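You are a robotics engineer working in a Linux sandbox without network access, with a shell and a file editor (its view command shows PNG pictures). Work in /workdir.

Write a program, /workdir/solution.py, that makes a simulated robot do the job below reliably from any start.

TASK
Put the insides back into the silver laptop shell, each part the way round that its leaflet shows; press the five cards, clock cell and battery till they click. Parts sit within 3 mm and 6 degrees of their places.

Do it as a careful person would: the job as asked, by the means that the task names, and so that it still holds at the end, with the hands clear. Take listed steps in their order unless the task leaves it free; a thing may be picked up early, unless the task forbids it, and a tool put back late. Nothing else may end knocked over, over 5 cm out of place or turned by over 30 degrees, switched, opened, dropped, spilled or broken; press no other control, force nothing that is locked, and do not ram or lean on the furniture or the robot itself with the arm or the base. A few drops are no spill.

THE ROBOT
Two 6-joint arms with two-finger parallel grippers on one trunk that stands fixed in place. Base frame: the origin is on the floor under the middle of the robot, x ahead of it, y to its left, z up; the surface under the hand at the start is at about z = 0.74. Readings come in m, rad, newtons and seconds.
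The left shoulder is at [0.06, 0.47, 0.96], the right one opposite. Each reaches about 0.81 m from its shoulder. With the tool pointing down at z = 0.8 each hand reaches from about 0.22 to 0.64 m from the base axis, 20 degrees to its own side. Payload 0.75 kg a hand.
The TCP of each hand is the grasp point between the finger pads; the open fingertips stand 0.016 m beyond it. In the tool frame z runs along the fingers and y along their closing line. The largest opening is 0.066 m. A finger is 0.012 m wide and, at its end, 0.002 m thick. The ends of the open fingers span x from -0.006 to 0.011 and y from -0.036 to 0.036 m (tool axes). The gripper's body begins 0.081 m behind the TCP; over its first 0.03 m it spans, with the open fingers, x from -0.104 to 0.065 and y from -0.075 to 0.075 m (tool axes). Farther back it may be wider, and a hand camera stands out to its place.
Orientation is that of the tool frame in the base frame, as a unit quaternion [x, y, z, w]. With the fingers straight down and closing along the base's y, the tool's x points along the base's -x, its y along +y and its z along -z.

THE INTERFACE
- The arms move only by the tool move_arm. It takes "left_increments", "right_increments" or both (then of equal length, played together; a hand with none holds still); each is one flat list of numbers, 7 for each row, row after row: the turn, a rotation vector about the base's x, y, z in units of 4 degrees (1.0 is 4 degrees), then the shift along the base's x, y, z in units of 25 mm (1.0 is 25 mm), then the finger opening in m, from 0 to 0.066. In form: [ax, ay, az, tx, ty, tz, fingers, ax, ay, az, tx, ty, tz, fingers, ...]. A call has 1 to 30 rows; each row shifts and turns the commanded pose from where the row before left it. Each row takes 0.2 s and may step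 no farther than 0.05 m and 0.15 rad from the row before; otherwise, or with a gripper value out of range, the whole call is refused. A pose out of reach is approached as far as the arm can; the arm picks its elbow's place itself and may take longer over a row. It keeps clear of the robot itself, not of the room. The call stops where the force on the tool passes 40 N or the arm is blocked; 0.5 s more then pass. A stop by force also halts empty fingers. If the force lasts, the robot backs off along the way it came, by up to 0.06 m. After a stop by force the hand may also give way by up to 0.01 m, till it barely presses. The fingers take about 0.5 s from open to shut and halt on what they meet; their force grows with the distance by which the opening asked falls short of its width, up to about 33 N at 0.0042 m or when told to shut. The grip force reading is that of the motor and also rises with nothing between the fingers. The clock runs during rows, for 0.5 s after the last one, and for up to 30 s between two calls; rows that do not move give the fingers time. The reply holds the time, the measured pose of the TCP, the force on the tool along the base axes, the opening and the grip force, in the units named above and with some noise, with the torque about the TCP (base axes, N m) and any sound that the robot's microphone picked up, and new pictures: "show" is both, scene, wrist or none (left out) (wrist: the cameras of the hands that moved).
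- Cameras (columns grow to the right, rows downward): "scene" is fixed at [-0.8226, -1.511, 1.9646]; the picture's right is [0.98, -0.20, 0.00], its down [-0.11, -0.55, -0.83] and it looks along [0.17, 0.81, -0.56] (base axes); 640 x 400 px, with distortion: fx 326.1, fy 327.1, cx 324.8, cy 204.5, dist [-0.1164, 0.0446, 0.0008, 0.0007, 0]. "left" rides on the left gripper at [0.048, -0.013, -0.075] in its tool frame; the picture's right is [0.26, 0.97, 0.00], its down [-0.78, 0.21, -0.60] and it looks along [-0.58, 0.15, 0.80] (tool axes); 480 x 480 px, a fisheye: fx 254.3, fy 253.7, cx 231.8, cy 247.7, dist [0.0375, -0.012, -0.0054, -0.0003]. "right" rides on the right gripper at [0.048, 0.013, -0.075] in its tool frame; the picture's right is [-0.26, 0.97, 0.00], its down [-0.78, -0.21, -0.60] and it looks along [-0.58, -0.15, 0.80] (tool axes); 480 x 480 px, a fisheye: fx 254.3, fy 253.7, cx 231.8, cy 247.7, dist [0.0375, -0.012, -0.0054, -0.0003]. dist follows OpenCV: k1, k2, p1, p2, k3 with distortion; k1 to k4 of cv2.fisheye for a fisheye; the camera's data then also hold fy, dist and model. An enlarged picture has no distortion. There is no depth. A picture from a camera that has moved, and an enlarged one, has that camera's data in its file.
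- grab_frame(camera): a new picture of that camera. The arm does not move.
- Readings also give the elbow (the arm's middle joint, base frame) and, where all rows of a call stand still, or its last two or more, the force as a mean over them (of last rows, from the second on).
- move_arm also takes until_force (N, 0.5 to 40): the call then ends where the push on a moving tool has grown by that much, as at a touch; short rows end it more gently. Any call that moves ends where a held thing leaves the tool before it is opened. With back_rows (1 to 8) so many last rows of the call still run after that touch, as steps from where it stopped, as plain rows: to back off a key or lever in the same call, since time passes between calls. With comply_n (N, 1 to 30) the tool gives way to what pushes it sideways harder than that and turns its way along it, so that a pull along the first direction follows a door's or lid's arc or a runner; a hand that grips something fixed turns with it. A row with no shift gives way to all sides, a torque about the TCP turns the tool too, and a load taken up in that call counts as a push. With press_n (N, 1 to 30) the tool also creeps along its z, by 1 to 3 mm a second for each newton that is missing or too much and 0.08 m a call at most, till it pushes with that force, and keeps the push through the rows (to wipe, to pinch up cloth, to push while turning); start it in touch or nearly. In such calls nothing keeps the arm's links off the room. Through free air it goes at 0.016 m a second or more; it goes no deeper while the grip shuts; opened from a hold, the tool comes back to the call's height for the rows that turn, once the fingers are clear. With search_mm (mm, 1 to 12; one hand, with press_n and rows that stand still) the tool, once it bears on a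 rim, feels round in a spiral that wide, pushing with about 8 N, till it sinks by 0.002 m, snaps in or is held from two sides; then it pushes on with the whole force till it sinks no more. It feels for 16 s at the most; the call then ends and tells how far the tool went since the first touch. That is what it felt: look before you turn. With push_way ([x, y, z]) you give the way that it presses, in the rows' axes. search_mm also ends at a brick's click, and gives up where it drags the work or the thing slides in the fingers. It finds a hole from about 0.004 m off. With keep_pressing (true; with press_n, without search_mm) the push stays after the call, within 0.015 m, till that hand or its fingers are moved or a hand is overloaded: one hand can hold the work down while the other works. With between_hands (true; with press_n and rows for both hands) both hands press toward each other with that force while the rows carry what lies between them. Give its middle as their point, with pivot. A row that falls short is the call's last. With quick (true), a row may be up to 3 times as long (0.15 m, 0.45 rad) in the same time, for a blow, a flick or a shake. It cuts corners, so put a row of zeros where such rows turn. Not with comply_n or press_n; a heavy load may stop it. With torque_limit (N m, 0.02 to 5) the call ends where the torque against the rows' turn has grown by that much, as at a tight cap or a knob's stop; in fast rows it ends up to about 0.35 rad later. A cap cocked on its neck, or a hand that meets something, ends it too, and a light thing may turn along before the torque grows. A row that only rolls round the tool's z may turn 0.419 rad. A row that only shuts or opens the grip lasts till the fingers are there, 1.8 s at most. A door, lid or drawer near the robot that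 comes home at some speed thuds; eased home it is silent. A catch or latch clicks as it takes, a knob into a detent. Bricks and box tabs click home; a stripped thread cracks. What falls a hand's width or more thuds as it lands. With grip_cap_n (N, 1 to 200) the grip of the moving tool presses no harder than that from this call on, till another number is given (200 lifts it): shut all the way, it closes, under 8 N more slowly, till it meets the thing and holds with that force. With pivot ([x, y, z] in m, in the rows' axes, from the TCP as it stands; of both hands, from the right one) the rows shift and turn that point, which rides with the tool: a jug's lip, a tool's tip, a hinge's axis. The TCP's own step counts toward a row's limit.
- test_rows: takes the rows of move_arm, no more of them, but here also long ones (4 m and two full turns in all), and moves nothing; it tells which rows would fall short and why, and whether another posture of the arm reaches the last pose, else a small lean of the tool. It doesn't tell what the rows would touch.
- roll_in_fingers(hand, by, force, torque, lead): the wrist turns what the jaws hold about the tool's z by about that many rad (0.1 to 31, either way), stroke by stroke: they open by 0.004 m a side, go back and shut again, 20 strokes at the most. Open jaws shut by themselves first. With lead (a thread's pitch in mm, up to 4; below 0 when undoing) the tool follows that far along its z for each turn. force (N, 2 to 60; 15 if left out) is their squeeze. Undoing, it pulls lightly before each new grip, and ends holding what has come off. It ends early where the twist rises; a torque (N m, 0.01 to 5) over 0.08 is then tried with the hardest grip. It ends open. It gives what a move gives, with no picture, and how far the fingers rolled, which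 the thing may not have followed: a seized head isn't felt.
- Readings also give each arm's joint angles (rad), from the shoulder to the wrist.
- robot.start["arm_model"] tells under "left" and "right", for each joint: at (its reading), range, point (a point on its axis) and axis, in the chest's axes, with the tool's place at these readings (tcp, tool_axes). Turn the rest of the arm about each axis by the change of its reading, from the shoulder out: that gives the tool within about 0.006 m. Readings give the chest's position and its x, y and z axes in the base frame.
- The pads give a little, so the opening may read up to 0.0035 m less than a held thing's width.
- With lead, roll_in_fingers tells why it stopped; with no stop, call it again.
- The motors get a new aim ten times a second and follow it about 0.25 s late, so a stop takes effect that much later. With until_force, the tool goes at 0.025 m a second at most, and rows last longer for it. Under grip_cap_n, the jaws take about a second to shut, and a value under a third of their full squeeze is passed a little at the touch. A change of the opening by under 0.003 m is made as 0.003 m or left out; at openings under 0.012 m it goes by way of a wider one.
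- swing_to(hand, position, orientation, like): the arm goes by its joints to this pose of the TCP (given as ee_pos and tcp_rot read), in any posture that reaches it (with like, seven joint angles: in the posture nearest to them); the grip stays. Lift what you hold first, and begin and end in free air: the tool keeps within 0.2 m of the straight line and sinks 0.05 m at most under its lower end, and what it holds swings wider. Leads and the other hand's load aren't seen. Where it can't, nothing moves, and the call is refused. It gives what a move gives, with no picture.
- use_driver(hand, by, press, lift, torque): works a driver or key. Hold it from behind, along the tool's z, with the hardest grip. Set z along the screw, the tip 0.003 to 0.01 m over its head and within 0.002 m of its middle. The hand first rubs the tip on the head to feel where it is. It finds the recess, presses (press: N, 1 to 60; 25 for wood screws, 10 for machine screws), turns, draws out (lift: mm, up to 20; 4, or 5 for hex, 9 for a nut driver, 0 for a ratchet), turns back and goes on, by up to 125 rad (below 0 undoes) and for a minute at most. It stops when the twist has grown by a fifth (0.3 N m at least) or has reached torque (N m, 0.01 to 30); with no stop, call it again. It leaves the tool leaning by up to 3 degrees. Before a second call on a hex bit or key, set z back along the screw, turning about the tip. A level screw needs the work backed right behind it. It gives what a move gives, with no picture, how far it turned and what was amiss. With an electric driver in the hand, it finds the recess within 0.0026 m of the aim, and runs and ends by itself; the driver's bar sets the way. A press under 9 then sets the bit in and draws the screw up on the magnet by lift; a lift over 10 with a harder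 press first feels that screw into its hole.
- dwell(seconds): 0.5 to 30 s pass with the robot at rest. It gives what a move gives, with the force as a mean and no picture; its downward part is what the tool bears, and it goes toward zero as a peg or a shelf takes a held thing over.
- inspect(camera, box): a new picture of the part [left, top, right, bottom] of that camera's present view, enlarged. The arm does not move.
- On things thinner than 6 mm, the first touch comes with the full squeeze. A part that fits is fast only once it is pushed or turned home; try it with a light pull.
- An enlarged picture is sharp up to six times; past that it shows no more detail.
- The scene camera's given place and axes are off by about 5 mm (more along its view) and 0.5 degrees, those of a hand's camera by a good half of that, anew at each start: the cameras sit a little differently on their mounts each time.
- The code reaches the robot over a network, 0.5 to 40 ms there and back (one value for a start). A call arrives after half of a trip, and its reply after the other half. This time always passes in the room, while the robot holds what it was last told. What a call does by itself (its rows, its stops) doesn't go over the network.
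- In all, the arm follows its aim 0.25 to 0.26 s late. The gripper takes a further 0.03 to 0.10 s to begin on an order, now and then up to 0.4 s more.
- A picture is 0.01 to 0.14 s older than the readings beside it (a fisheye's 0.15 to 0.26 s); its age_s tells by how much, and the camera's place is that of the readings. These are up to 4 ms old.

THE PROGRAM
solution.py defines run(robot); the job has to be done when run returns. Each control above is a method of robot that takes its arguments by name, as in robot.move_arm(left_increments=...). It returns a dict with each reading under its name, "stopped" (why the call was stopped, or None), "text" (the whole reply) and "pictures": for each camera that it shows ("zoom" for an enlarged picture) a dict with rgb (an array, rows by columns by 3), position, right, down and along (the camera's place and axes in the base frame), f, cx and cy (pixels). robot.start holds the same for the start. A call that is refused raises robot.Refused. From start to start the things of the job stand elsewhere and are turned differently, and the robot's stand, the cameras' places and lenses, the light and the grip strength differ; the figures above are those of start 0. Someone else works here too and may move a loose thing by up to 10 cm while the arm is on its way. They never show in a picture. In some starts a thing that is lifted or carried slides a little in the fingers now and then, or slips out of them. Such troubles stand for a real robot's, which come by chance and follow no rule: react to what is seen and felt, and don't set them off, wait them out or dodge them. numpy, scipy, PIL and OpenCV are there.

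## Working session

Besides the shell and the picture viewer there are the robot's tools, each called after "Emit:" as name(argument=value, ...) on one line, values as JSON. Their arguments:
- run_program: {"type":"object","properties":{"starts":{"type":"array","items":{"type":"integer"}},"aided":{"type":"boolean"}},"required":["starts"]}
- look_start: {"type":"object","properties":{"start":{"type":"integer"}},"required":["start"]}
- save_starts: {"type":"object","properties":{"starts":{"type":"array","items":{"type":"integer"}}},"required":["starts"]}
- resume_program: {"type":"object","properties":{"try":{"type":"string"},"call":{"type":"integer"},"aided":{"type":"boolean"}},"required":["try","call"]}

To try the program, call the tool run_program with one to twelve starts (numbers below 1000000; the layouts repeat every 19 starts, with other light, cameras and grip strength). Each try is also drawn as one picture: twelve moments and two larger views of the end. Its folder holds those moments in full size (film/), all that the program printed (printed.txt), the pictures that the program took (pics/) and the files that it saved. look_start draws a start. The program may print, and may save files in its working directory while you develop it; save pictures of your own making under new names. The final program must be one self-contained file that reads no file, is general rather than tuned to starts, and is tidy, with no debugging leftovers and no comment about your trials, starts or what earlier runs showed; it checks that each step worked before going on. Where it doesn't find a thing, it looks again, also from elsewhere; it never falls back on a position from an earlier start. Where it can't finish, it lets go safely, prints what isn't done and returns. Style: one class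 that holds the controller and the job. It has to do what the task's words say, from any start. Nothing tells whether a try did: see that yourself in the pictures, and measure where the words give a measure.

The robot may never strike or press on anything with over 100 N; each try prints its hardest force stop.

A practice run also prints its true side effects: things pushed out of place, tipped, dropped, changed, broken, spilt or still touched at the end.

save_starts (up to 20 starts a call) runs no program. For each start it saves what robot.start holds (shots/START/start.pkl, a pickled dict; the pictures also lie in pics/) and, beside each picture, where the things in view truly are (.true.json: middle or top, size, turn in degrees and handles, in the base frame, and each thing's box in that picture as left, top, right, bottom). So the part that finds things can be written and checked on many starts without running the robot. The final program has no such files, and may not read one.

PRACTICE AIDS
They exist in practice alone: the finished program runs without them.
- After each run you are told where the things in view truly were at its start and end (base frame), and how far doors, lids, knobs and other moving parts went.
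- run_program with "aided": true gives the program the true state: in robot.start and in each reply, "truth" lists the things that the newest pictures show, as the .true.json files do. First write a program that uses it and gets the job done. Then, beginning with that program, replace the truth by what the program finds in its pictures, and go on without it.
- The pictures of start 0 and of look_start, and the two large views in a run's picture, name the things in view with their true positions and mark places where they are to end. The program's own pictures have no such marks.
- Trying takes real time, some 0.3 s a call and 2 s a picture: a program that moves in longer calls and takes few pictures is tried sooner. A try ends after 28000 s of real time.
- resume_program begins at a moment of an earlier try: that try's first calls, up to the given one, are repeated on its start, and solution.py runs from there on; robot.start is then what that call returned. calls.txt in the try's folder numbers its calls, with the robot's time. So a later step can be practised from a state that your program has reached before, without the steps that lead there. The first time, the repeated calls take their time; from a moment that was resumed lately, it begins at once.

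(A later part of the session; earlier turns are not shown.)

View /tmp/a.png

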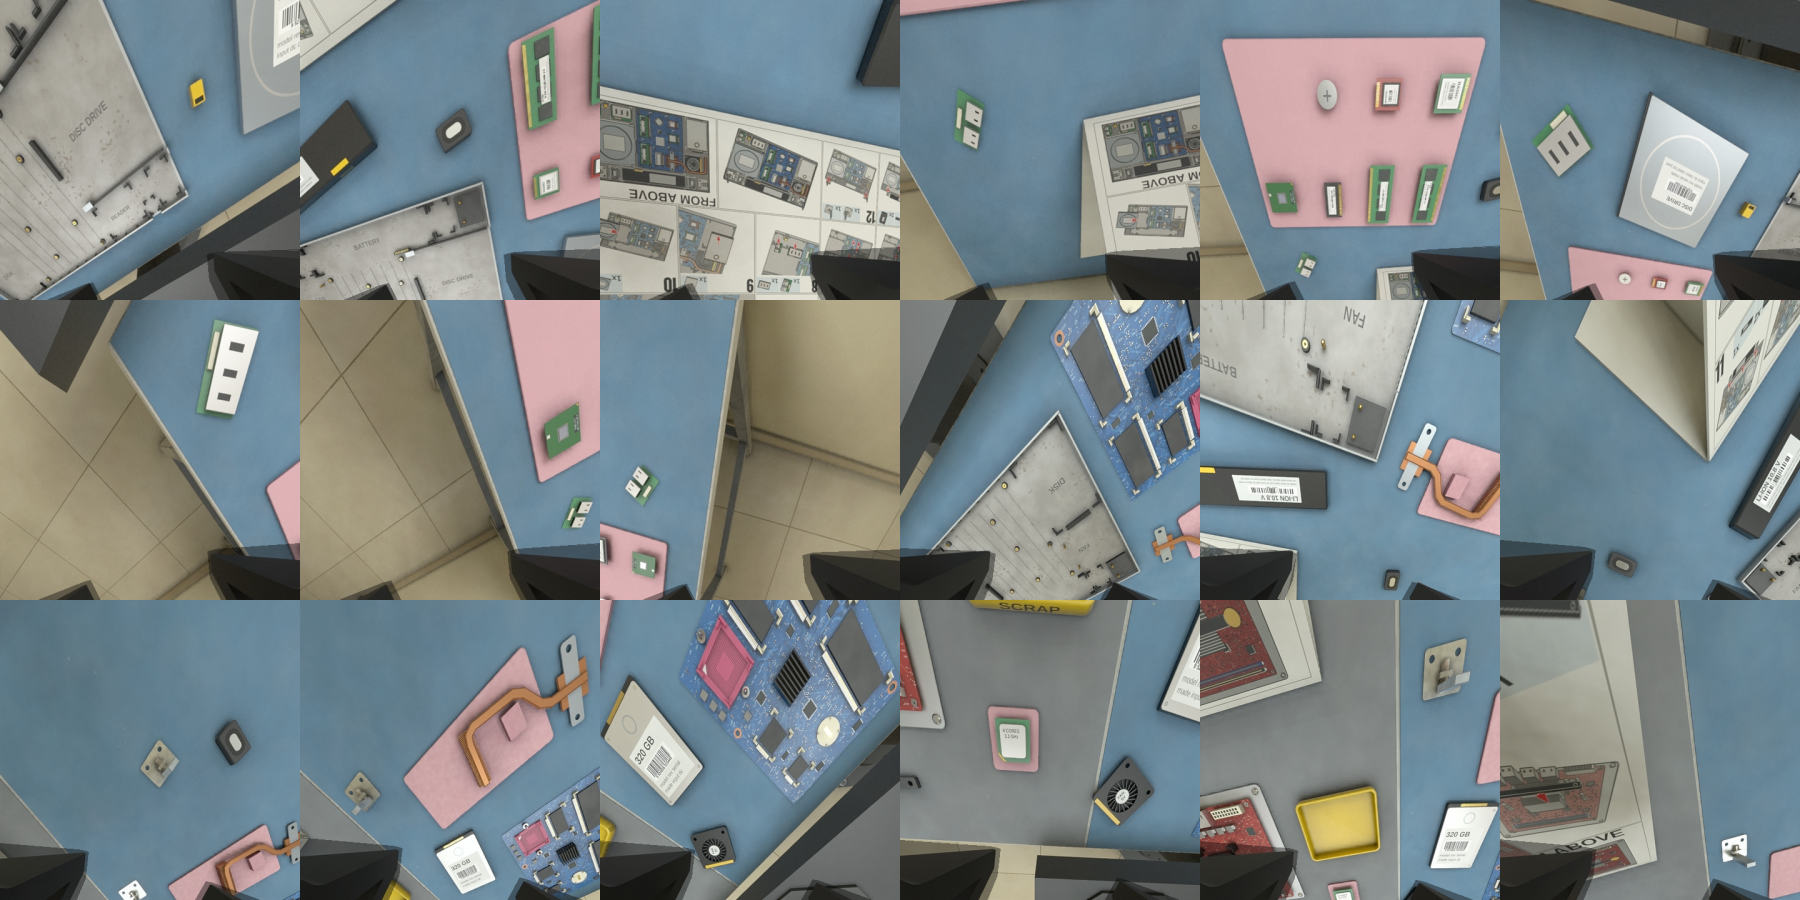

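```bash
cd /workdir; ls; ls src dev; wc -l src/*; cat src/a_geom.py src/b_models.py
```

```text
__pycache__
dev
pics
runs
shots
solution.py
src
start0
dev:
F.pkl
Fb.pkl
ba.py
cal3.pkl
cal3.py
dortho.py
dpick.py
dshow.py
e1.py
e2.py
e3.py
e4.py
e5.py
e6.py
e7.py
e8.py
e9.py
fing.py
fingers.pkl
kerr.py
kin.py
lag.py
leaf.png
lib0.py
lib1.py
lib2.py
mk.sh
plot.py
r_part.py
r_shell.py
s19.py
sheet.py
shell_ba.pkl
shell_sw.pkl
shm.py
show.py
stitch.py
sweep.py
t1.py
t10.py
t11.py
t12.py
t13.py
t2.py
t3.py
t4.py
t5.py
t6.py
t7.py
t8.py
t9.py
v1.py
vis.py

src:
a_geom.py
b_models.py
c_vision.py
m_motion.py
n_look.py
  134 src/a_geom.py
  126 src/b_models.py
  236 src/c_vision.py
  120 src/m_motion.py
  127 src/n_look.py
  743 total
from functools import cache
from itertools import pairwise
from types import SimpleNamespace

import cv2
import numpy as np
from numpy.lib.stride_tricks import sliding_window_view
from scipy.ndimage import gaussian_filter1d
from scipy.optimize import least_squares
from scipy.spatial.transform import Rotation

MM = 1e-3
DEG = np.pi / 180
UP = np.array([0., 0., 1.])


def turn(vector):
    return cv2.Rodrigues(np.asarray(vector, float))[0]


def turn_vector(matrix):
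    return Rotation.from_matrix(matrix[:3, :3]).as_rotvec()


def pose(position=(0, 0, 0), rotation=None):
    matrix = np.eye(4)
    matrix[:3, 3] = position
    if rotation is not None:
        matrix[:3, :3] = rotation
    return matrix


def flat(x, y, z, yaw=0.):
    return pose((x, y, z), turn(UP * yaw))


def inverse(matrix):
    return pose(-matrix[:3, 3] @ matrix[:3, :3], matrix[:3, :3].T)


def apply(matrix, points):
    return np.asarray(points) @ matrix[:3, :3].T + matrix[:3, 3]


def shifted(matrix, shift):
    return pose(matrix[:3, 3] + shift, matrix[:3, :3])


def nudged(matrix, step):
    """The pose moved by a shift and a turn about its own origin, both in the outer axes."""
    return pose(matrix[:3, 3] + step[:3], turn(step[3:]) @ matrix[:3, :3])


def difference(goal, start):
    return np.r_[goal[:3, 3] - start[:3, 3], turn_vector(goal[:3, :3] @ start[:3, :3].T)]


def yaw_of(matrix):
    return np.arctan2(matrix[1, 0] - matrix[0, 1], matrix[0, 0] + matrix[1, 1])


def wrap(angle):
    return (angle + np.pi) % (2 * np.pi) - np.pi


def norm(vector):
    return np.linalg.norm(vector, axis=-1)


def unit(vector):
    return vector / np.maximum(norm(vector), 1e-12)[..., None]


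def tool_axes(heading, lean=0., roll=0.):
    """Tool rotation: fingers down, leaning toward `heading`, closing across it."""
    return turn(UP * heading) @ turn([0, -lean, 0]) @ turn([roll, 0, 0]) @ np.diag([-1., 1., -1.])


# Arm geometry. Joint angles are those of the right arm; the left arm's are mirrored on reading.
HANDS = ('left', 'right')
SHOULDER = {'left': np.array([.06, .47, .96]), 'right': np.array([.06, -.47, .96])}
MIRROR = {'left': np.array([-1, 1, 1, -1, 1, -1]), 'right': np.ones(6)}
UPPER_ARM, CRANK, FOREARM, HAND = np.hypot(.3, .06), np.arctan2(.06, .3), .3, .1995
LOW = np.array([-3.054, -1.815, .035, -3.054, -1.833, -3.054])
HIGH = np.array([3.054, 1.222, 3.107, 3.054, 2.199, 3.054])
FLANGE = np.array([[0., 0, 1], [0, 1, 0], [-1, 0, 0]])


def forward(hand, q):
    """Tool pose and Jacobian at the joint angles q."""
    waist = turn([0, 0, q[0]])
    elbow = SHOULDER[hand] + UPPER_ARM * waist @ [np.sin(q[1] + CRANK), 0, np.cos(q[1] + CRANK)]
    forearm = waist @ turn([0, q[1] + q[2] - np.pi / 2, 0])
    wrist = elbow + FOREARM * forearm[:, 0]
    palm = forearm @ turn([q[3], 0, 0]) @ turn([0, q[4], 0])
    tcp = wrist + HAND * palm[:, 0]
    axes = np.array([UP, waist[:, 1], waist[:, 1], forearm[:, 0], palm[:, 1], palm[:, 0]])
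    points = np.array([SHOULDER[hand], SHOULDER[hand], elbow, wrist, wrist, wrist])
    jacobian = np.vstack([np.cross(axes, tcp - points).T, axes.T])
    return pose(tcp, palm @ turn([q[5], 0, 0]) @ FLANGE), jacobian


def backward(hand, tool, near=None):
    """Joint angles of a tool pose with the wrist bent down (or as at `near`); None beyond reach."""
    reach = tool[:3, 3] - HAND * tool[:3, 2] - SHOULDER[hand]
    radius, length = np.hypot(*reach[:2]), norm(reach)
    bend = (length ** 2 - UPPER_ARM ** 2 - FOREARM ** 2) / (2 * UPPER_ARM * FOREARM)
    if abs(bend) > 1:
        return None
    bend = np.arccos(bend)
    upper = np.arctan2(radius, reach[2]) - np.arctan2(FOREARM * np.sin(bend), UPPER_ARM + FOREARM * np.cos(bend))
    q = np.array([np.arctan2(reach[1], reach[0]), upper - CRANK, bend + CRANK, 0, 0, 0])
    rest = (turn([0, 0, q[0]]) @ turn([0, q[1] + q[2] - np.pi / 2, 0])).T @ tool[:3, :3] @ FLANGE.T
    q[3:] = np.arctan2(rest[1, 0], -rest[2, 0]), np.arccos(np.clip(rest[0, 0], -1, 1)), np.arctan2(rest[0, 1], rest[0, 2])
    if near is not None and abs(wrap(q[3] - near[3])) > np.pi / 2 and q[4] + near[4] < .8:
        q[3:] = wrap(q[3] + np.pi), -q[4], wrap(q[5] + np.pi)
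    return q


def within_limits(q, margin=.02):
    return q is not None and np.all(q > LOW + margin) and np.all(q < HIGH - margin) and q[2] > CRANK + .25 and q[4] > .2


STIFFNESS = np.array([43., 265, 227, 78, 37, 10.4])


def slack(hand, q):
    """Where the joints' aims lie from their angles: the sag, and half the width of the friction band."""
    tool, jacobian = forward(hand, q)
    lever = np.cross(tool[:3, 2], jacobian[3:].T)[:, 2]
    forearm = np.sin(q[1] + q[2])
    shoulder = 15 * np.sin(q[1] + CRANK) + 12 * forearm + 5 * lever[1]
    sag = -np.array([0, shoulder, 10 * forearm + 3 * lever[2], 0, 4 * lever[4], 0])
    return sag * 1e-3, np.array([3.8, 1.5 + .44 * abs(shoulder), 5, 1.5, 1, 4]) * 1e-3
# What the things look like: upright prisms, in mm, each in its own frame with z = 0 at its underside.
COLOURS = {
    'black': (44, 44, 42), 'grey': (105, 105, 102), 'silver': (135, 133, 122), 'metal': (155, 158, 153),
    'steel': (140, 148, 148), 'white': (205, 207, 197), 'cream': (195, 190, 160), 'gold': (160, 128, 55),
    'yellow': (210, 170, 52), 'copper': (160, 98, 55), 'green': (52, 95, 58), 'red': (125, 52, 47),
    'brass': (150, 145, 115), 'blue': (52, 82, 120), 'soot': (20, 21, 20), 'pink': (205, 125, 135), 'rose': (145, 60, 82), 'mat': (70, 120, 155)}


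def prism(points, low, high, colour):
    return [SimpleNamespace(outline=np.array(points, float) * MM, low=low * MM, high=high * MM, colour=colour)]


def box(x, y, length, width, low, high, colour, radius=0):
    angles = (np.arange(4)[:, None] + ([.1, .5, .9] if radius else [.5])).ravel() * np.pi / 2
    rays = np.c_[np.cos(angles), np.sin(angles)]
    return prism((x, y) + np.sign(rays) * (length / 2 - radius, width / 2 - radius) + rays * radius, low, high, colour)


def oval(x, y, length, width, low, high, colour):
    angles = np.arange(24) * np.pi / 12
    return prism(np.c_[x + np.cos(angles) * length / 2, y + np.sin(angles) * width / 2], low, high, colour)


def disc(x, y, diameter, low, high, colour):
    return oval(x, y, diameter, diameter, low, high, colour)


def bar(start, end, width, low, high, colour):
    along = unit(np.subtract(end, start, dtype=float)) * width / 2
    across = np.array([-along[1], along[0]])
    return prism([start - across, end - across, end + across, start + across], low, high, colour)


def pocket(x, y, length, width, arm, thick, low, high, colour):
    """Four corner brackets round an opening."""
    return join(box(x + i * (length + thick - arm) / 2, y + j * (width + thick) / 2, arm + thick, thick, low, high, colour)
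                + box(x + i * (length + thick) / 2, y + j * (width - arm) / 2, thick, arm, low, high, colour)
                for i in SIDES for j in SIDES)


def join(groups):
    return [solid for group in groups for solid in group]


SIDES = (-1, 1)
SHAPES = {
    'shell': (
        box(0, 0, 370, 245, 1, 4, 'silver')
        + box(0, 121.3, 370, 2.4, 4, 15.5, 'metal') + box(-183.8, 0, 2.4, 245, 4, 15.5, 'metal')
        + box(-28, -121.3, 314, 2.4, 4, 15.5, 'metal') + box(165, -121.3, 40, 2.4, 4, 15.5, 'metal')
        + box(183.8, 94.7, 2.4, 55.6, 4, 15.5, 'metal')
        + join(disc(x, y, 8, 4, 7.8, 'black') + disc(x, y, 4.8, 7.8, 7.8, 'gold') for x, y in (
            (-88, 58.8), (-30, 31.8), (43, 58.8), (27, 21.8), (-40.1, -35.2), (27, -66.2), (-40.1, -88.2), (-88, -110.2)))
        + join(disc(x, y, 8, 4, 7.8, 'black') + disc(x, y, 3.4, 7.8, 13, 'gold') for x, y in ((-88, -8.2), (43, -110.2)))
        + join(disc(-105, y, 3.5, 4, 14.7, 'gold') for y in (54.8, 8.8))
        + join(box(i * 162.5, 96.1, 36.8, 38.6, 4, 9.8, 'black') + pocket(i * 122, 96, 25.2, 39.2, 6, 2.1, 4, 9.4, 'black')
               + join(disc(i * 151, 96.1 + j * 12, 3.3, 9.8, 15.5, 'gold') for j in SIDES) for i in SIDES)
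        + pocket(0, 94.8, 205.4, 45.3, 10, 2.1, 4, 12.3, 'black') + box(50, 70.1, 25.3, 3.7, 4, 11.8, 'black')
        + pocket(-143, -66.2, 71.2, 101.2, 10, 2.3, 4, 9.5, 'black') + box(-143, -12.5, 40, 5.8, 4, 10.8, 'black')
        + pocket(92, -92.1, 61.2, 43.2, 6, 2.2, 4, 8.3, 'black')
        + pocket(164, -92.1, 27.2, 43.2, 6, 2.2, 4, 8.3, 'black')
        + pocket(136.6, -108.2, 13.3, 17.3, 3.2, 2, 4, 8.7, 'black')
        + join(box(118.1, 1.9 + j * 64.8, 123.4, 2.3, 4, 11.2, 'black') + box(63, 1.9 + j * 64.8, 14, 2.3, 11.2, 17.5, 'black')
               + box(63, 1.9 + j * 62.5, 14, 7, 17.5, 19, 'metal') for j in SIDES)
        + box(54.2, 1.9, 4.4, 43.7, 4, 13.6, 'black')),
    'board': (
        box(0, -.1, 145, 183, 0, 1.8, 'blue') + box(0, 0, 26, 26, 1.8, 16, 'soot')
        + join(disc(x, y, 9.1, 1.8, 1.8, 'copper') + disc(x, y, 4.6, 1.8, 1.8, 'blue') for x, y in ((-65.5, 17.2), (65.5, -85)))
        + box(-35.5, 57.4, 42.2, 42.2, 1.8, 5.1, 'rose') + pocket(-35.5, 57.4, 36.2, 36.2, 5.2, 2.2, 5.1, 7.2, 'rose')
        + join(disc(-35.5, 57.4 + j * 27, 8, 1.8, 8.2, 'grey') + disc(-35.5, 57.4 + j * 27, 2.8, 8.2, 15, 'grey') for j in SIDES)
        + join(box(x, y, length - 5, width - 5, 1.8, 5.1, 'black') + pocket(x, y, length + .8, width + .8, 3.9, 2.3, 1.8, 7.9, 'cream')
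               + box(x - length / 2 - 2.6, y, 4.4, width - 9, 1.8, 5.6, 'white') for x, y, length, width in (
                   (6.7, 57.4, 22, 42), (49.8, 47.5, 30, 68), (49.8, -40.8, 30, 68), (-41.5, -16.8, 30, 27), (-41.5, -63, 26, 22)))
        + disc(2.7, -63, 25.3, 1.8, 4.5, 'cream') + box(2.7, -63, 3.8, 11.8, 4.5, 4.5, 'gold')
        + join(disc(2.7 + i * 8.3, -63 + j * 8.3, 2.4, 4.5, 7.5, 'cream') for i in SIDES for j in SIDES)
        + join(box(x, y, 6.8, 6.8, 1.8, 5.1, 'grey') for x, y in ((-65.5, 63.5), (-65.5, 51.5), (-65.5, 39.5), (-47.5, 17.3)))),
    'chip': (
        box(0, 0, 34.8, 34.8, 0, 1.4, 'green') + box(0, 0, 12.5, 11, 1.4, 1.6, 'grey') + box(-1, 14, 16, 5, 1.4, 1.4, 'black')
        + box(-4, -15.2, 3, 3, 1.4, 1.4, 'white') + prism([(-16.7, 16.7), (-16.7, 14.2), (-14.2, 16.7)], 1.4, 1.4, 'gold')),
    'memory': (
        box(0, 0, 30, 68, 0, 1.4, 'green') + box(-13.3, 0, 3, 63, 1.4, 1.4, 'gold')
        + join(box(3, j * y, 13.8, 12, 1.4, 2.8, 'black') for y in (8, 24) for j in SIDES) + box(4, 0, 9.1, 34.2, 2.8, 2.8, 'white')),
    'storage': (
        box(0, 0, 22, 42, 0, 1.4, 'black') + box(-9.3, 0, 3, 37, 1.4, 1.4, 'gold')
        + box(2, 0, 14, 36, 1.4, 3, 'black') + box(2, 0, 10.1, 33.1, 3, 3, 'white')),
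    'modem': (
        box(0, 0, 26, 22, 0, 1.4, 'red') + box(-11.3, 0, 3, 17, 1.4, 1.4, 'gold')
        + box(2, 0, 18, 16, 1.4, 3, 'black') + box(2, 0, 14.1, 13.2, 3, 3, 'white')),
    'radio': (
        box(0, 0, 30, 27, 0, 1.4, 'green') + box(-13.3, 0, 3, 22, 1.4, 1.4, 'gold') + box(2, 0, 21.8, 20.8, 1.4, 3, 'metal')),
    'cell': disc(0, 0, 20, 0, 3.2, 'metal'),
    'blower': (
        box(0, 0, 60, 60, 0, 10, 'black', 5) + disc(-2, 0, 17.3, 10, 10, 'white') + box(-27, 0, 5, 50.4, 10, 10, 'yellow')),
    'reader': (
        box(0, 0, 60, 42, 0, 1.4, 'green') + box(0, -4, 53.8, 32.8, 1.4, 8, 'metal') + box(12, 16.8, 22, 4.8, 1.4, 4.4, 'cream')
        + join(box(x, -4, 4.8, 13.8, 8, 8, 'black') for x in (-16, 0, 16))),
    'port': (
        box(0, 0, 26, 42, 0, 1.4, 'green') + box(-9, 0, 4, 16, 1.4, 4.2, 'cream')
        + join(box(5, j * 10, 15, 14, 1.4, 8, 'metal') for j in SIDES)),
    'jack': box(0, 0, 12, 16, 0, 14.4, 'yellow', 1) + box(0, -5, 9, 3.9, 15, 15, 'black'),
    'speaker': box(0, 0, 24, 38, 0, 11.4, 'black', 3.3) + box(0, 0, 9.5, 19.5, 12.3, 12.3, 'metal', 4.7),
    'hinge': (
        box(0, 0, 34, 38, 0, 2, 'brass', 3) + join(disc(-10, j * 12, 5, 2, 2, 'black') for j in SIDES)
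        + box(11.5, 0, 6, 12, 8, 51, 'steel')),
    'caddy': (
        box(0, 0, 70, 100, 0, 9, 'black') + box(0, -2, 69, 95.2, 9.4, 9.4, 'metal') + box(0, 48, 36, 3.2, 9, 9, 'gold')
        + disc(0, 31, 15.7, 9.4, 9.4, 'grey') + disc(0, 31, 12.8, 9.4, 9.4, 'metal') + box(0, -12, 56, 58, 9.4, 9.4, 'white')),
    'drive': (
        box(-1.3, 0, 126, 125.5, 0, 13, 'steel') + box(63, 0, 2.8, 128, 0, 13.5, 'black')
        + box(-3.4, 0, 62, 46, 13, 13, 'white')),
    'battery': (
        box(0, 0, 204, 44, 0, 16.6, 'black', 3.7) + box(-22, 0, 80, 28.3, 18, 18, 'white') + box(51, -17.8, 26, 5, 18, 18, 'yellow')),
    'pipe': (
        box(-59, -1, 15, 60, 0, 11.5, 'copper') + box(56, 0, 28, 28, 7.5, 10.5, 'copper') + box(56, 0, 13.7, 66, 10.5, 11.8, 'metal')
        + join(disc(56, j * 27, 4.4, 11.8, 11.8, 'black') for j in SIDES)
        + join(bar(start, end, 7.7, 11.5, 14.2, 'copper') for start, end in pairwise(
            ((-59, -30.4), (-59, 20.8), (-51, 28), (-.6, 28), (9.1, 21.3), (23.1, 4.1), (34, 0), (69, 0))))),
}
FINGER = MM * np.array([(6, 0, 0), (-6, 0, 0), (6, 2, 0), (-6, 2, 0), (-13, 0, -80), (-13, 25, -80),
                        (26, 2.5, -62), (26, 17, -62), (30, 2.5, -80), (30, 25, -80)])


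def fingers(tip, gap, margin=0.):
    """The corners of both fingers."""
    grown = (FINGER[:, None] + margin * np.array([(1, 1, 1), (1, -1, 1), (-1, -1, 1), (-1, 1, 1)])).reshape(-1, 3)
    return [apply(tip, (grown + (0, gap / 2, 0)) * (1, side, 1)) for side in SIDES]
```

```bash
cd /workdir; cat src/c_vision.py
```

```text
# Seeing. A view is an undistorted picture with its camera's pose; its fourth channel tells what is not hidden.

def project(view, points):
    local = apply(inverse(view.camera), points)
    return local[..., :2] / np.maximum(local[..., 2:], 1e-4) * view.focal + view.centre


def sample(image, pixels):
    pixels = np.clip(pixels, -9, 9999).astype(np.float32)
    return cv2.remap(image, pixels[..., 0], pixels[..., 1], cv2.INTER_LINEAR)


def tones(rgb):
    return np.log(np.asarray(rgb, np.float32) + 14)


def level(solid, z):
    return np.c_[solid.outline, np.full(len(solid.outline), z)]


def corners(solids):
    return np.vstack([level(solid, z) for solid in solids for z in (solid.low, solid.high)])


def camera_pose(picture):
    return pose(picture['position'], np.transpose([picture['right'], picture['down'], picture['along']]))


def make_view(picture, camera):
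    image = np.dstack([tones(picture['rgb']), np.ones(picture['rgb'].shape[:2], np.float32)])
    return SimpleNamespace(image=image, camera=camera, focal=picture['f'], centre=np.array([picture['cx'], picture['cy']]))


def hide(view, bodies):
    """The view with convex bodies, given by their corners, marked as hiding what lies behind them."""
    mask = np.ones(view.image.shape[:2], np.uint8)
    for body in bodies:
        outline = np.clip(project(view, body), -2e4, 2e4).astype(np.int32)
        cv2.fillConvexPoly(mask, cv2.convexHull(outline), 0)
    image = view.image.copy()
    image[..., 3] *= mask
    return SimpleNamespace(**{**vars(view), 'image': image})


def cast(eye, points):
    """Where the rays from the eye through the points meet the plane z = 0."""
    return eye[:2] + (points[..., :2] - eye[:2]) * eye[2] / np.maximum(eye[2] - points[..., 2:], 1e-3)


def paint(solids, eye, origin, size, step):
    """The face seen at each cell of the plane z = 0: 2 i + 1 on top of solid i, 2 i + 2 on its side, else 0."""
    faces = np.zeros(np.ceil(size[::-1] / step).astype(int) + 1, np.int16)
    levels = sorted({z for solid in solids for z in (solid.low, solid.high)})

    def fill(points, face):
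        outline = np.rint((cast(eye, points) - origin) / step * 8).astype(np.int32)
        cv2.fillConvexPoly(faces, cv2.convexHull(outline), face, shift=3)

    for below, above in zip(levels[:1] + levels, levels):
        for index, solid in enumerate(solids):
            if solid.low <= below < above <= solid.high:
                fill(np.vstack([level(solid, below), level(solid, above)]), 2 * index + 2)
        for index, solid in enumerate(solids):
            if solid.high == above:
                fill(level(solid, above), 2 * index + 1)
    return faces


def edges(solids):
    """Start, end and solid of all level edges, and whether each is an upper one."""
    rings = [(index, level(solid, z), z == solid.high) for index, solid in enumerate(solids) for z in dict.fromkeys((solid.high, solid.low))]
    return (np.vstack([ring for _, ring, _ in rings]), np.vstack([np.roll(ring, -1, 0) for _, ring, _ in rings]),
            np.concatenate([[index] * len(ring) for index, ring, _ in rings]),
            np.concatenate([[upper] * len(ring) for _, ring, upper in rings]))


PROFILE = 4


def match_edges(solids, place, view, step, reach):
    """For points on the visible edges: how well the picture agrees at each shift across the edge, in steps."""
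    start, end, owner, upper = edges(solids)
    length = norm(end - start)
    ends = np.cumsum(length)
    at = np.arange(step, ends[-1], np.clip(ends[-1] / 1200, 2 * step, 7 * step))
    edge = np.searchsorted(ends, at)
    share = 1 - (ends[edge] - at) / length[edge]
    points = start[edge] + (end - start)[edge] * share[:, None]
    normals = np.cross(unit(end - start), UP)[edge]
    eye = apply(inverse(place), view.camera[:3, 3])
    keep = sample(view.image[..., 3], project(view, apply(place, points))[None])[0] > .99
    keep &= (upper[edge] | (((eye - points) * normals).sum(1) > 0)) & (norm(eye - points) < 2.5 * (eye[2] - points[:, 2]))
    if keep.sum() < 8:
        return None
    edge, share, points, normals = edge[keep], share[keep], points[keep], normals[keep]
    spots = cast(eye, points)
    origin = spots.min(0) - (PROFILE + 3) * step
    faces = paint(solids, eye, origin, np.ptp(spots, axis=0) + (2 * PROFILE + 6) * step, step / 3)
    fine = np.arange(-3 * PROFILE - 3, 3 * PROFILE + 4)
    cells = np.rint((spots - origin)[:, None] * 3 / step + fine[:, None] * normals[:, None, :2]).astype(int)
    faces = faces[cells[..., 1], cells[..., 0]]
    keep = (faces[:, 3 * PROFILE + 1] - 1) // 2 == owner[edge]
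    if keep.sum() < 8:
        return None
    edge, share, points, normals, spots, faces = (values[keep] for values in (edge, share, points, normals, spots, faces))

    pixel = np.median(norm(eye - points)) / view.focal
    image = cv2.GaussianBlur(view.image, (0, 0), max(.5, .7 * step / pixel))
    shifts = np.arange(-reach - PROFILE, reach + PROFILE + 1)
    line = np.c_[spots, np.zeros(len(spots))][:, None] + shifts[:, None] * normals[:, None] * step
    real = np.mean([sample(image, project(view, apply(place, line + np.cross(normals, UP)[:, None] * step * side)))
                    for side in (-1, 0, 1)], 0)
    palette = tones([(0, 0, 0)] + [np.multiply(COLOURS[solid.colour], shade) for solid in solids for shade in (1, .45)])
    drawn = palette[faces]
    tops = faces[:, 3:-3:3] % 2 == 1
    drawn += np.median((real[:, reach:-reach, :3] - drawn[:, 3:-3:3])[tops], 0) if tops.any() else 0
    drawn[faces == 0] = np.broadcast_to(real[:, -3:, :3].mean(1)[:, None], drawn.shape)[faces == 0]
    drawn = gaussian_filter1d(drawn, 2.6, axis=1)[:, 3:-3:3]

    taper = np.hanning(2 * PROFILE + 2)[1:-1]
    expected = np.diff(drawn, axis=1)
    found = sliding_window_view(np.diff(real[..., :3], axis=1), 2 * PROFILE, axis=1)
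    contrast = np.einsum('ntc,ntc,t->n', expected, expected, taper)[:, None]
    energy = np.einsum('nkct,nkct,t->nk', found, found, taper)
    scores = np.einsum('ntc,nkct,t->nk', expected, found, taper) / np.sqrt((contrast + 1e-6) * (energy + .03 * contrast + 4e-4))
    clear = sliding_window_view(real[..., 3], 2 * PROFILE + 1, axis=1)[..., 1:-1].min(2) > .95
    keep = clear[:, reach] & (contrast[:, 0] > .012)
    depth = eye[2] - points[:, 2:]
    pull = (normals + UP * ((points - eye) * normals).sum(1)[:, None] / depth) * eye[2] / depth / step
    return SimpleNamespace(scores=(scores * clear)[keep], rows=np.c_[pull, np.cross(points, pull)][keep], owner=owner[edge][keep],
                           edge=edge[keep], share=share[keep], points=points[keep]) if keep.sum() >= 8 else None


def pick_peaks(scores, expected, spread):
    """The best shift near the expected one in each row of scores, and its score."""
    reach, rows = scores.shape[1] // 2, np.arange(len(scores))
    before, middle, after = scores[:, :-2], scores[:, 1:-1], scores[:, 2:]
    shifts = np.arange(1 - reach, reach) + np.clip((after - before) / np.maximum(4 * middle - 2 * before - 2 * after, 1e-6), -.5, .5)
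    peaks = np.where((middle >= before) & (middle > after), np.maximum(middle, 0), 0)
    best = np.argmax(peaks ** 3 / (1 + ((shifts - expected[:, None]) / spread) ** 2), 1)
    return shifts[rows, best], peaks[rows, best]


def best_slide(scores, rows, doubt):
    """The shift and turn in the plane, out of a lattice of them, that brings the most edges into agreement."""
    reach = scores.shape[1] // 2
    span = np.minimum(reach / np.maximum(np.percentile(np.abs(rows), 90, axis=0), 1e-9), 2.5 * doubt)
    lattice = np.mgrid[-1:1:13j, -1:1:13j, 0:1, 0:1, 0:1, -1:1:9j].reshape(6, -1).T * span
    shifts = np.clip(np.rint(lattice @ rows.T).astype(int), -reach - 1, reach + 1)
    gains = np.pad(np.maximum(scores, 0) ** 3, ((0, 0), (1, 1)))
    return lattice[np.argmax(gains[np.arange(len(rows)), shifts + reach + 1].sum(1) - np.square(lattice / doubt).sum(1) / 2)]


def fit(solids, guess, views, doubt, error=4 * MM):
    """Fits a shape's pose to its edges in the views. `doubt` is the guess's spread along and about its own axes."""
    finest = max(.2 * MM, min(1.25 * apply(inverse(guess), view.camera[:3, 3])[2] / view.focal for view in views))
    coarsest = max(error / 8, finest)
    steps = np.geomspace(coarsest, finest, int(np.log(coarsest / finest) / np.log(2.2) + 1.9))
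    place, prior = guess, np.diag(1 / np.square(doubt))
    for stage, step in enumerate([coarsest, *steps[1:], finest]):
        matches = [match for view in views for match in [match_edges(solids, place, view, step, 6 if stage else 10)] if match]
        if not matches:
            return SimpleNamespace(pose=guess, quality=0, count=0, information=np.zeros((6, 6)))
        scores, rows, owner = (np.concatenate([getattr(match, key) for match in matches]) for key in ('scores', 'rows', 'owner'))
        back = difference(inverse(place) @ guess, np.eye(4))
        change = np.zeros(6) if stage else best_slide(scores, rows, np.array(doubt))
        for spread in (3, 3, 2, 2, 1.5, 1, .8, .8):
            shifts, peaks = pick_peaks(scores, rows @ change, spread)
            weights = np.clip(2 * peaks - .7, 0, 1) / (1 + ((shifts - rows @ change) / spread) ** 2) ** 2 / (2 + len(rows) / 100)
            information = rows.T * weights @ rows
            change = np.linalg.solve(information + prior, rows.T * weights @ shifts + prior @ back)
        place = place @ nudged(np.eye(4), change)
    agrees = (peaks > .55) & (np.abs(shifts - rows @ change) < 1.8)
    weights = 1 / np.sqrt(np.bincount(owner)[owner] + 4)
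    return SimpleNamespace(pose=place, quality=agrees @ weights / weights.sum(), count=agrees.sum(), information=information)


SHINY = ('silver', 'metal', 'steel', 'brass', 'white', 'cream')


def survey(view, centre, half, step):
    """The view on a level square round a point: how much each cell is like each colour, the light taken from the mat."""
    line = np.arange(-half, half, step)
    image = cv2.GaussianBlur(view.image, (0, 0), max(.3, .4 * step * view.focal / norm(view.camera[:3, 3] - centre)))
    image = sample(image, project(view, centre + np.dstack([*np.meshgrid(line, line), np.zeros((len(line), len(line)))])))
    seen = image[..., 3] > .99
    red, green, blue = np.moveaxis(image[..., :3], 2, 0)
    mat = seen & (blue - red > .25) & (green - red > .12) & (green > 3.9)
    light = np.median(image[mat][:, :3], 0) - tones(COLOURS['mat']) if mat.sum() > 300 else 0
    axes = np.float32([[1 / 3, 1, 0], [1 / 3, -1, -1], [1 / 3, 0, 1]])
    features = (image[..., :3] - light) @ axes
    likeness = {}
    for name, colour in COLOURS.items():
        apart = (features - tones(colour) @ axes) / np.float32([.45 if name in SHINY else .35, .12, .15])
        likeness[name] = seen / (1 + np.square(apart).sum(2) / 4) ** 2
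    return SimpleNamespace(likeness=likeness, origin=centre - (half, half, 0), step=step)


@cache
def stencils(kind, step):
    """For each turn of a shape and each of its colours: plus where the colour should be, minus round about."""
    solids = SHAPES[kind]
    radius = norm(corners(solids)[:, :2]).max()
    cells = 2 * int(radius / step + 2.5) + 1
    middle = (4 * cells - 1) / 2
    faces = paint(solids, UP * 99, np.full(2, -middle * step / 4), np.full(2, cells * step), step / 4)[:4 * cells, :4 * cells]
    names = np.array([''] + [solid.colour for solid in solids for _ in SIDES])[faces]
    around = cv2.dilate(np.uint8(faces > 0), np.ones((13, 13))) > 0
    areas = {name: names == name for name in set(names.flat) - {''} if (names == name).sum() > 20}
    total = sum(area.sum() ** .3 for area in areas.values())
    weights = np.dstack([(area / area.sum() - (around & ~area) / (around & ~area).sum()) * area.sum() ** .3 / total
                         for area in areas.values()]).astype(np.float32) * 16
    yaws = np.linspace(0, 360, 4 * int(radius / step * .7 + 1), endpoint=False) if kind != 'cell' else [0.]
    turned = [cv2.warpAffine(weights, cv2.getRotationMatrix2D((middle, middle), -yaw, 1), weights.shape[:2]) for yaw in yaws]
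    return list(areas), np.radians(yaws), [cv2.resize(stencil, (cells, cells), interpolation=cv2.INTER_AREA) for stencil in turned]


def search(kind, plan, count=2):
    """The places in a survey that look most like a kind of thing, as (score, x, y, yaw)."""
    radius = norm(corners(SHAPES[kind])[:, :2]).max()
    shrink = max(1, int(np.sqrt(radius * .7 * MM) / 1.6 / plan.step + .5))
    step = plan.step * shrink
    names, yaws, turned = stencils(kind, round(step, 5))
    layers = np.dstack([plan.likeness[name] for name in names])
    size, rim = len(layers) // shrink, len(turned[0]) // 2
    layers = cv2.resize(layers[:size * shrink, :size * shrink], (size, size), interpolation=cv2.INTER_AREA).reshape(size, size, -1)
    layers = np.pad(layers, ((rim, rim), (rim, rim), (0, 0)))
    scores = np.array([sum(cv2.matchTemplate(layers[..., k], stencil.reshape(len(stencil), len(stencil), -1)[..., k], cv2.TM_CCORR)
                           for k in range(len(names))) for stencil in turned])
    best, found = scores.max(0), []
    for _ in range(count):
        row, column = np.unravel_index(best.argmax(), best.shape)
        found.append((best[row, column], *(plan.origin[:2] + np.array([column, row]) * step + (step - plan.step) / 2),
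                      yaws[scores[:, row, column].argmax()]))
        cv2.circle(best, (int(column), int(row)), int(radius / step * .7), -1, -1)
    return found
```

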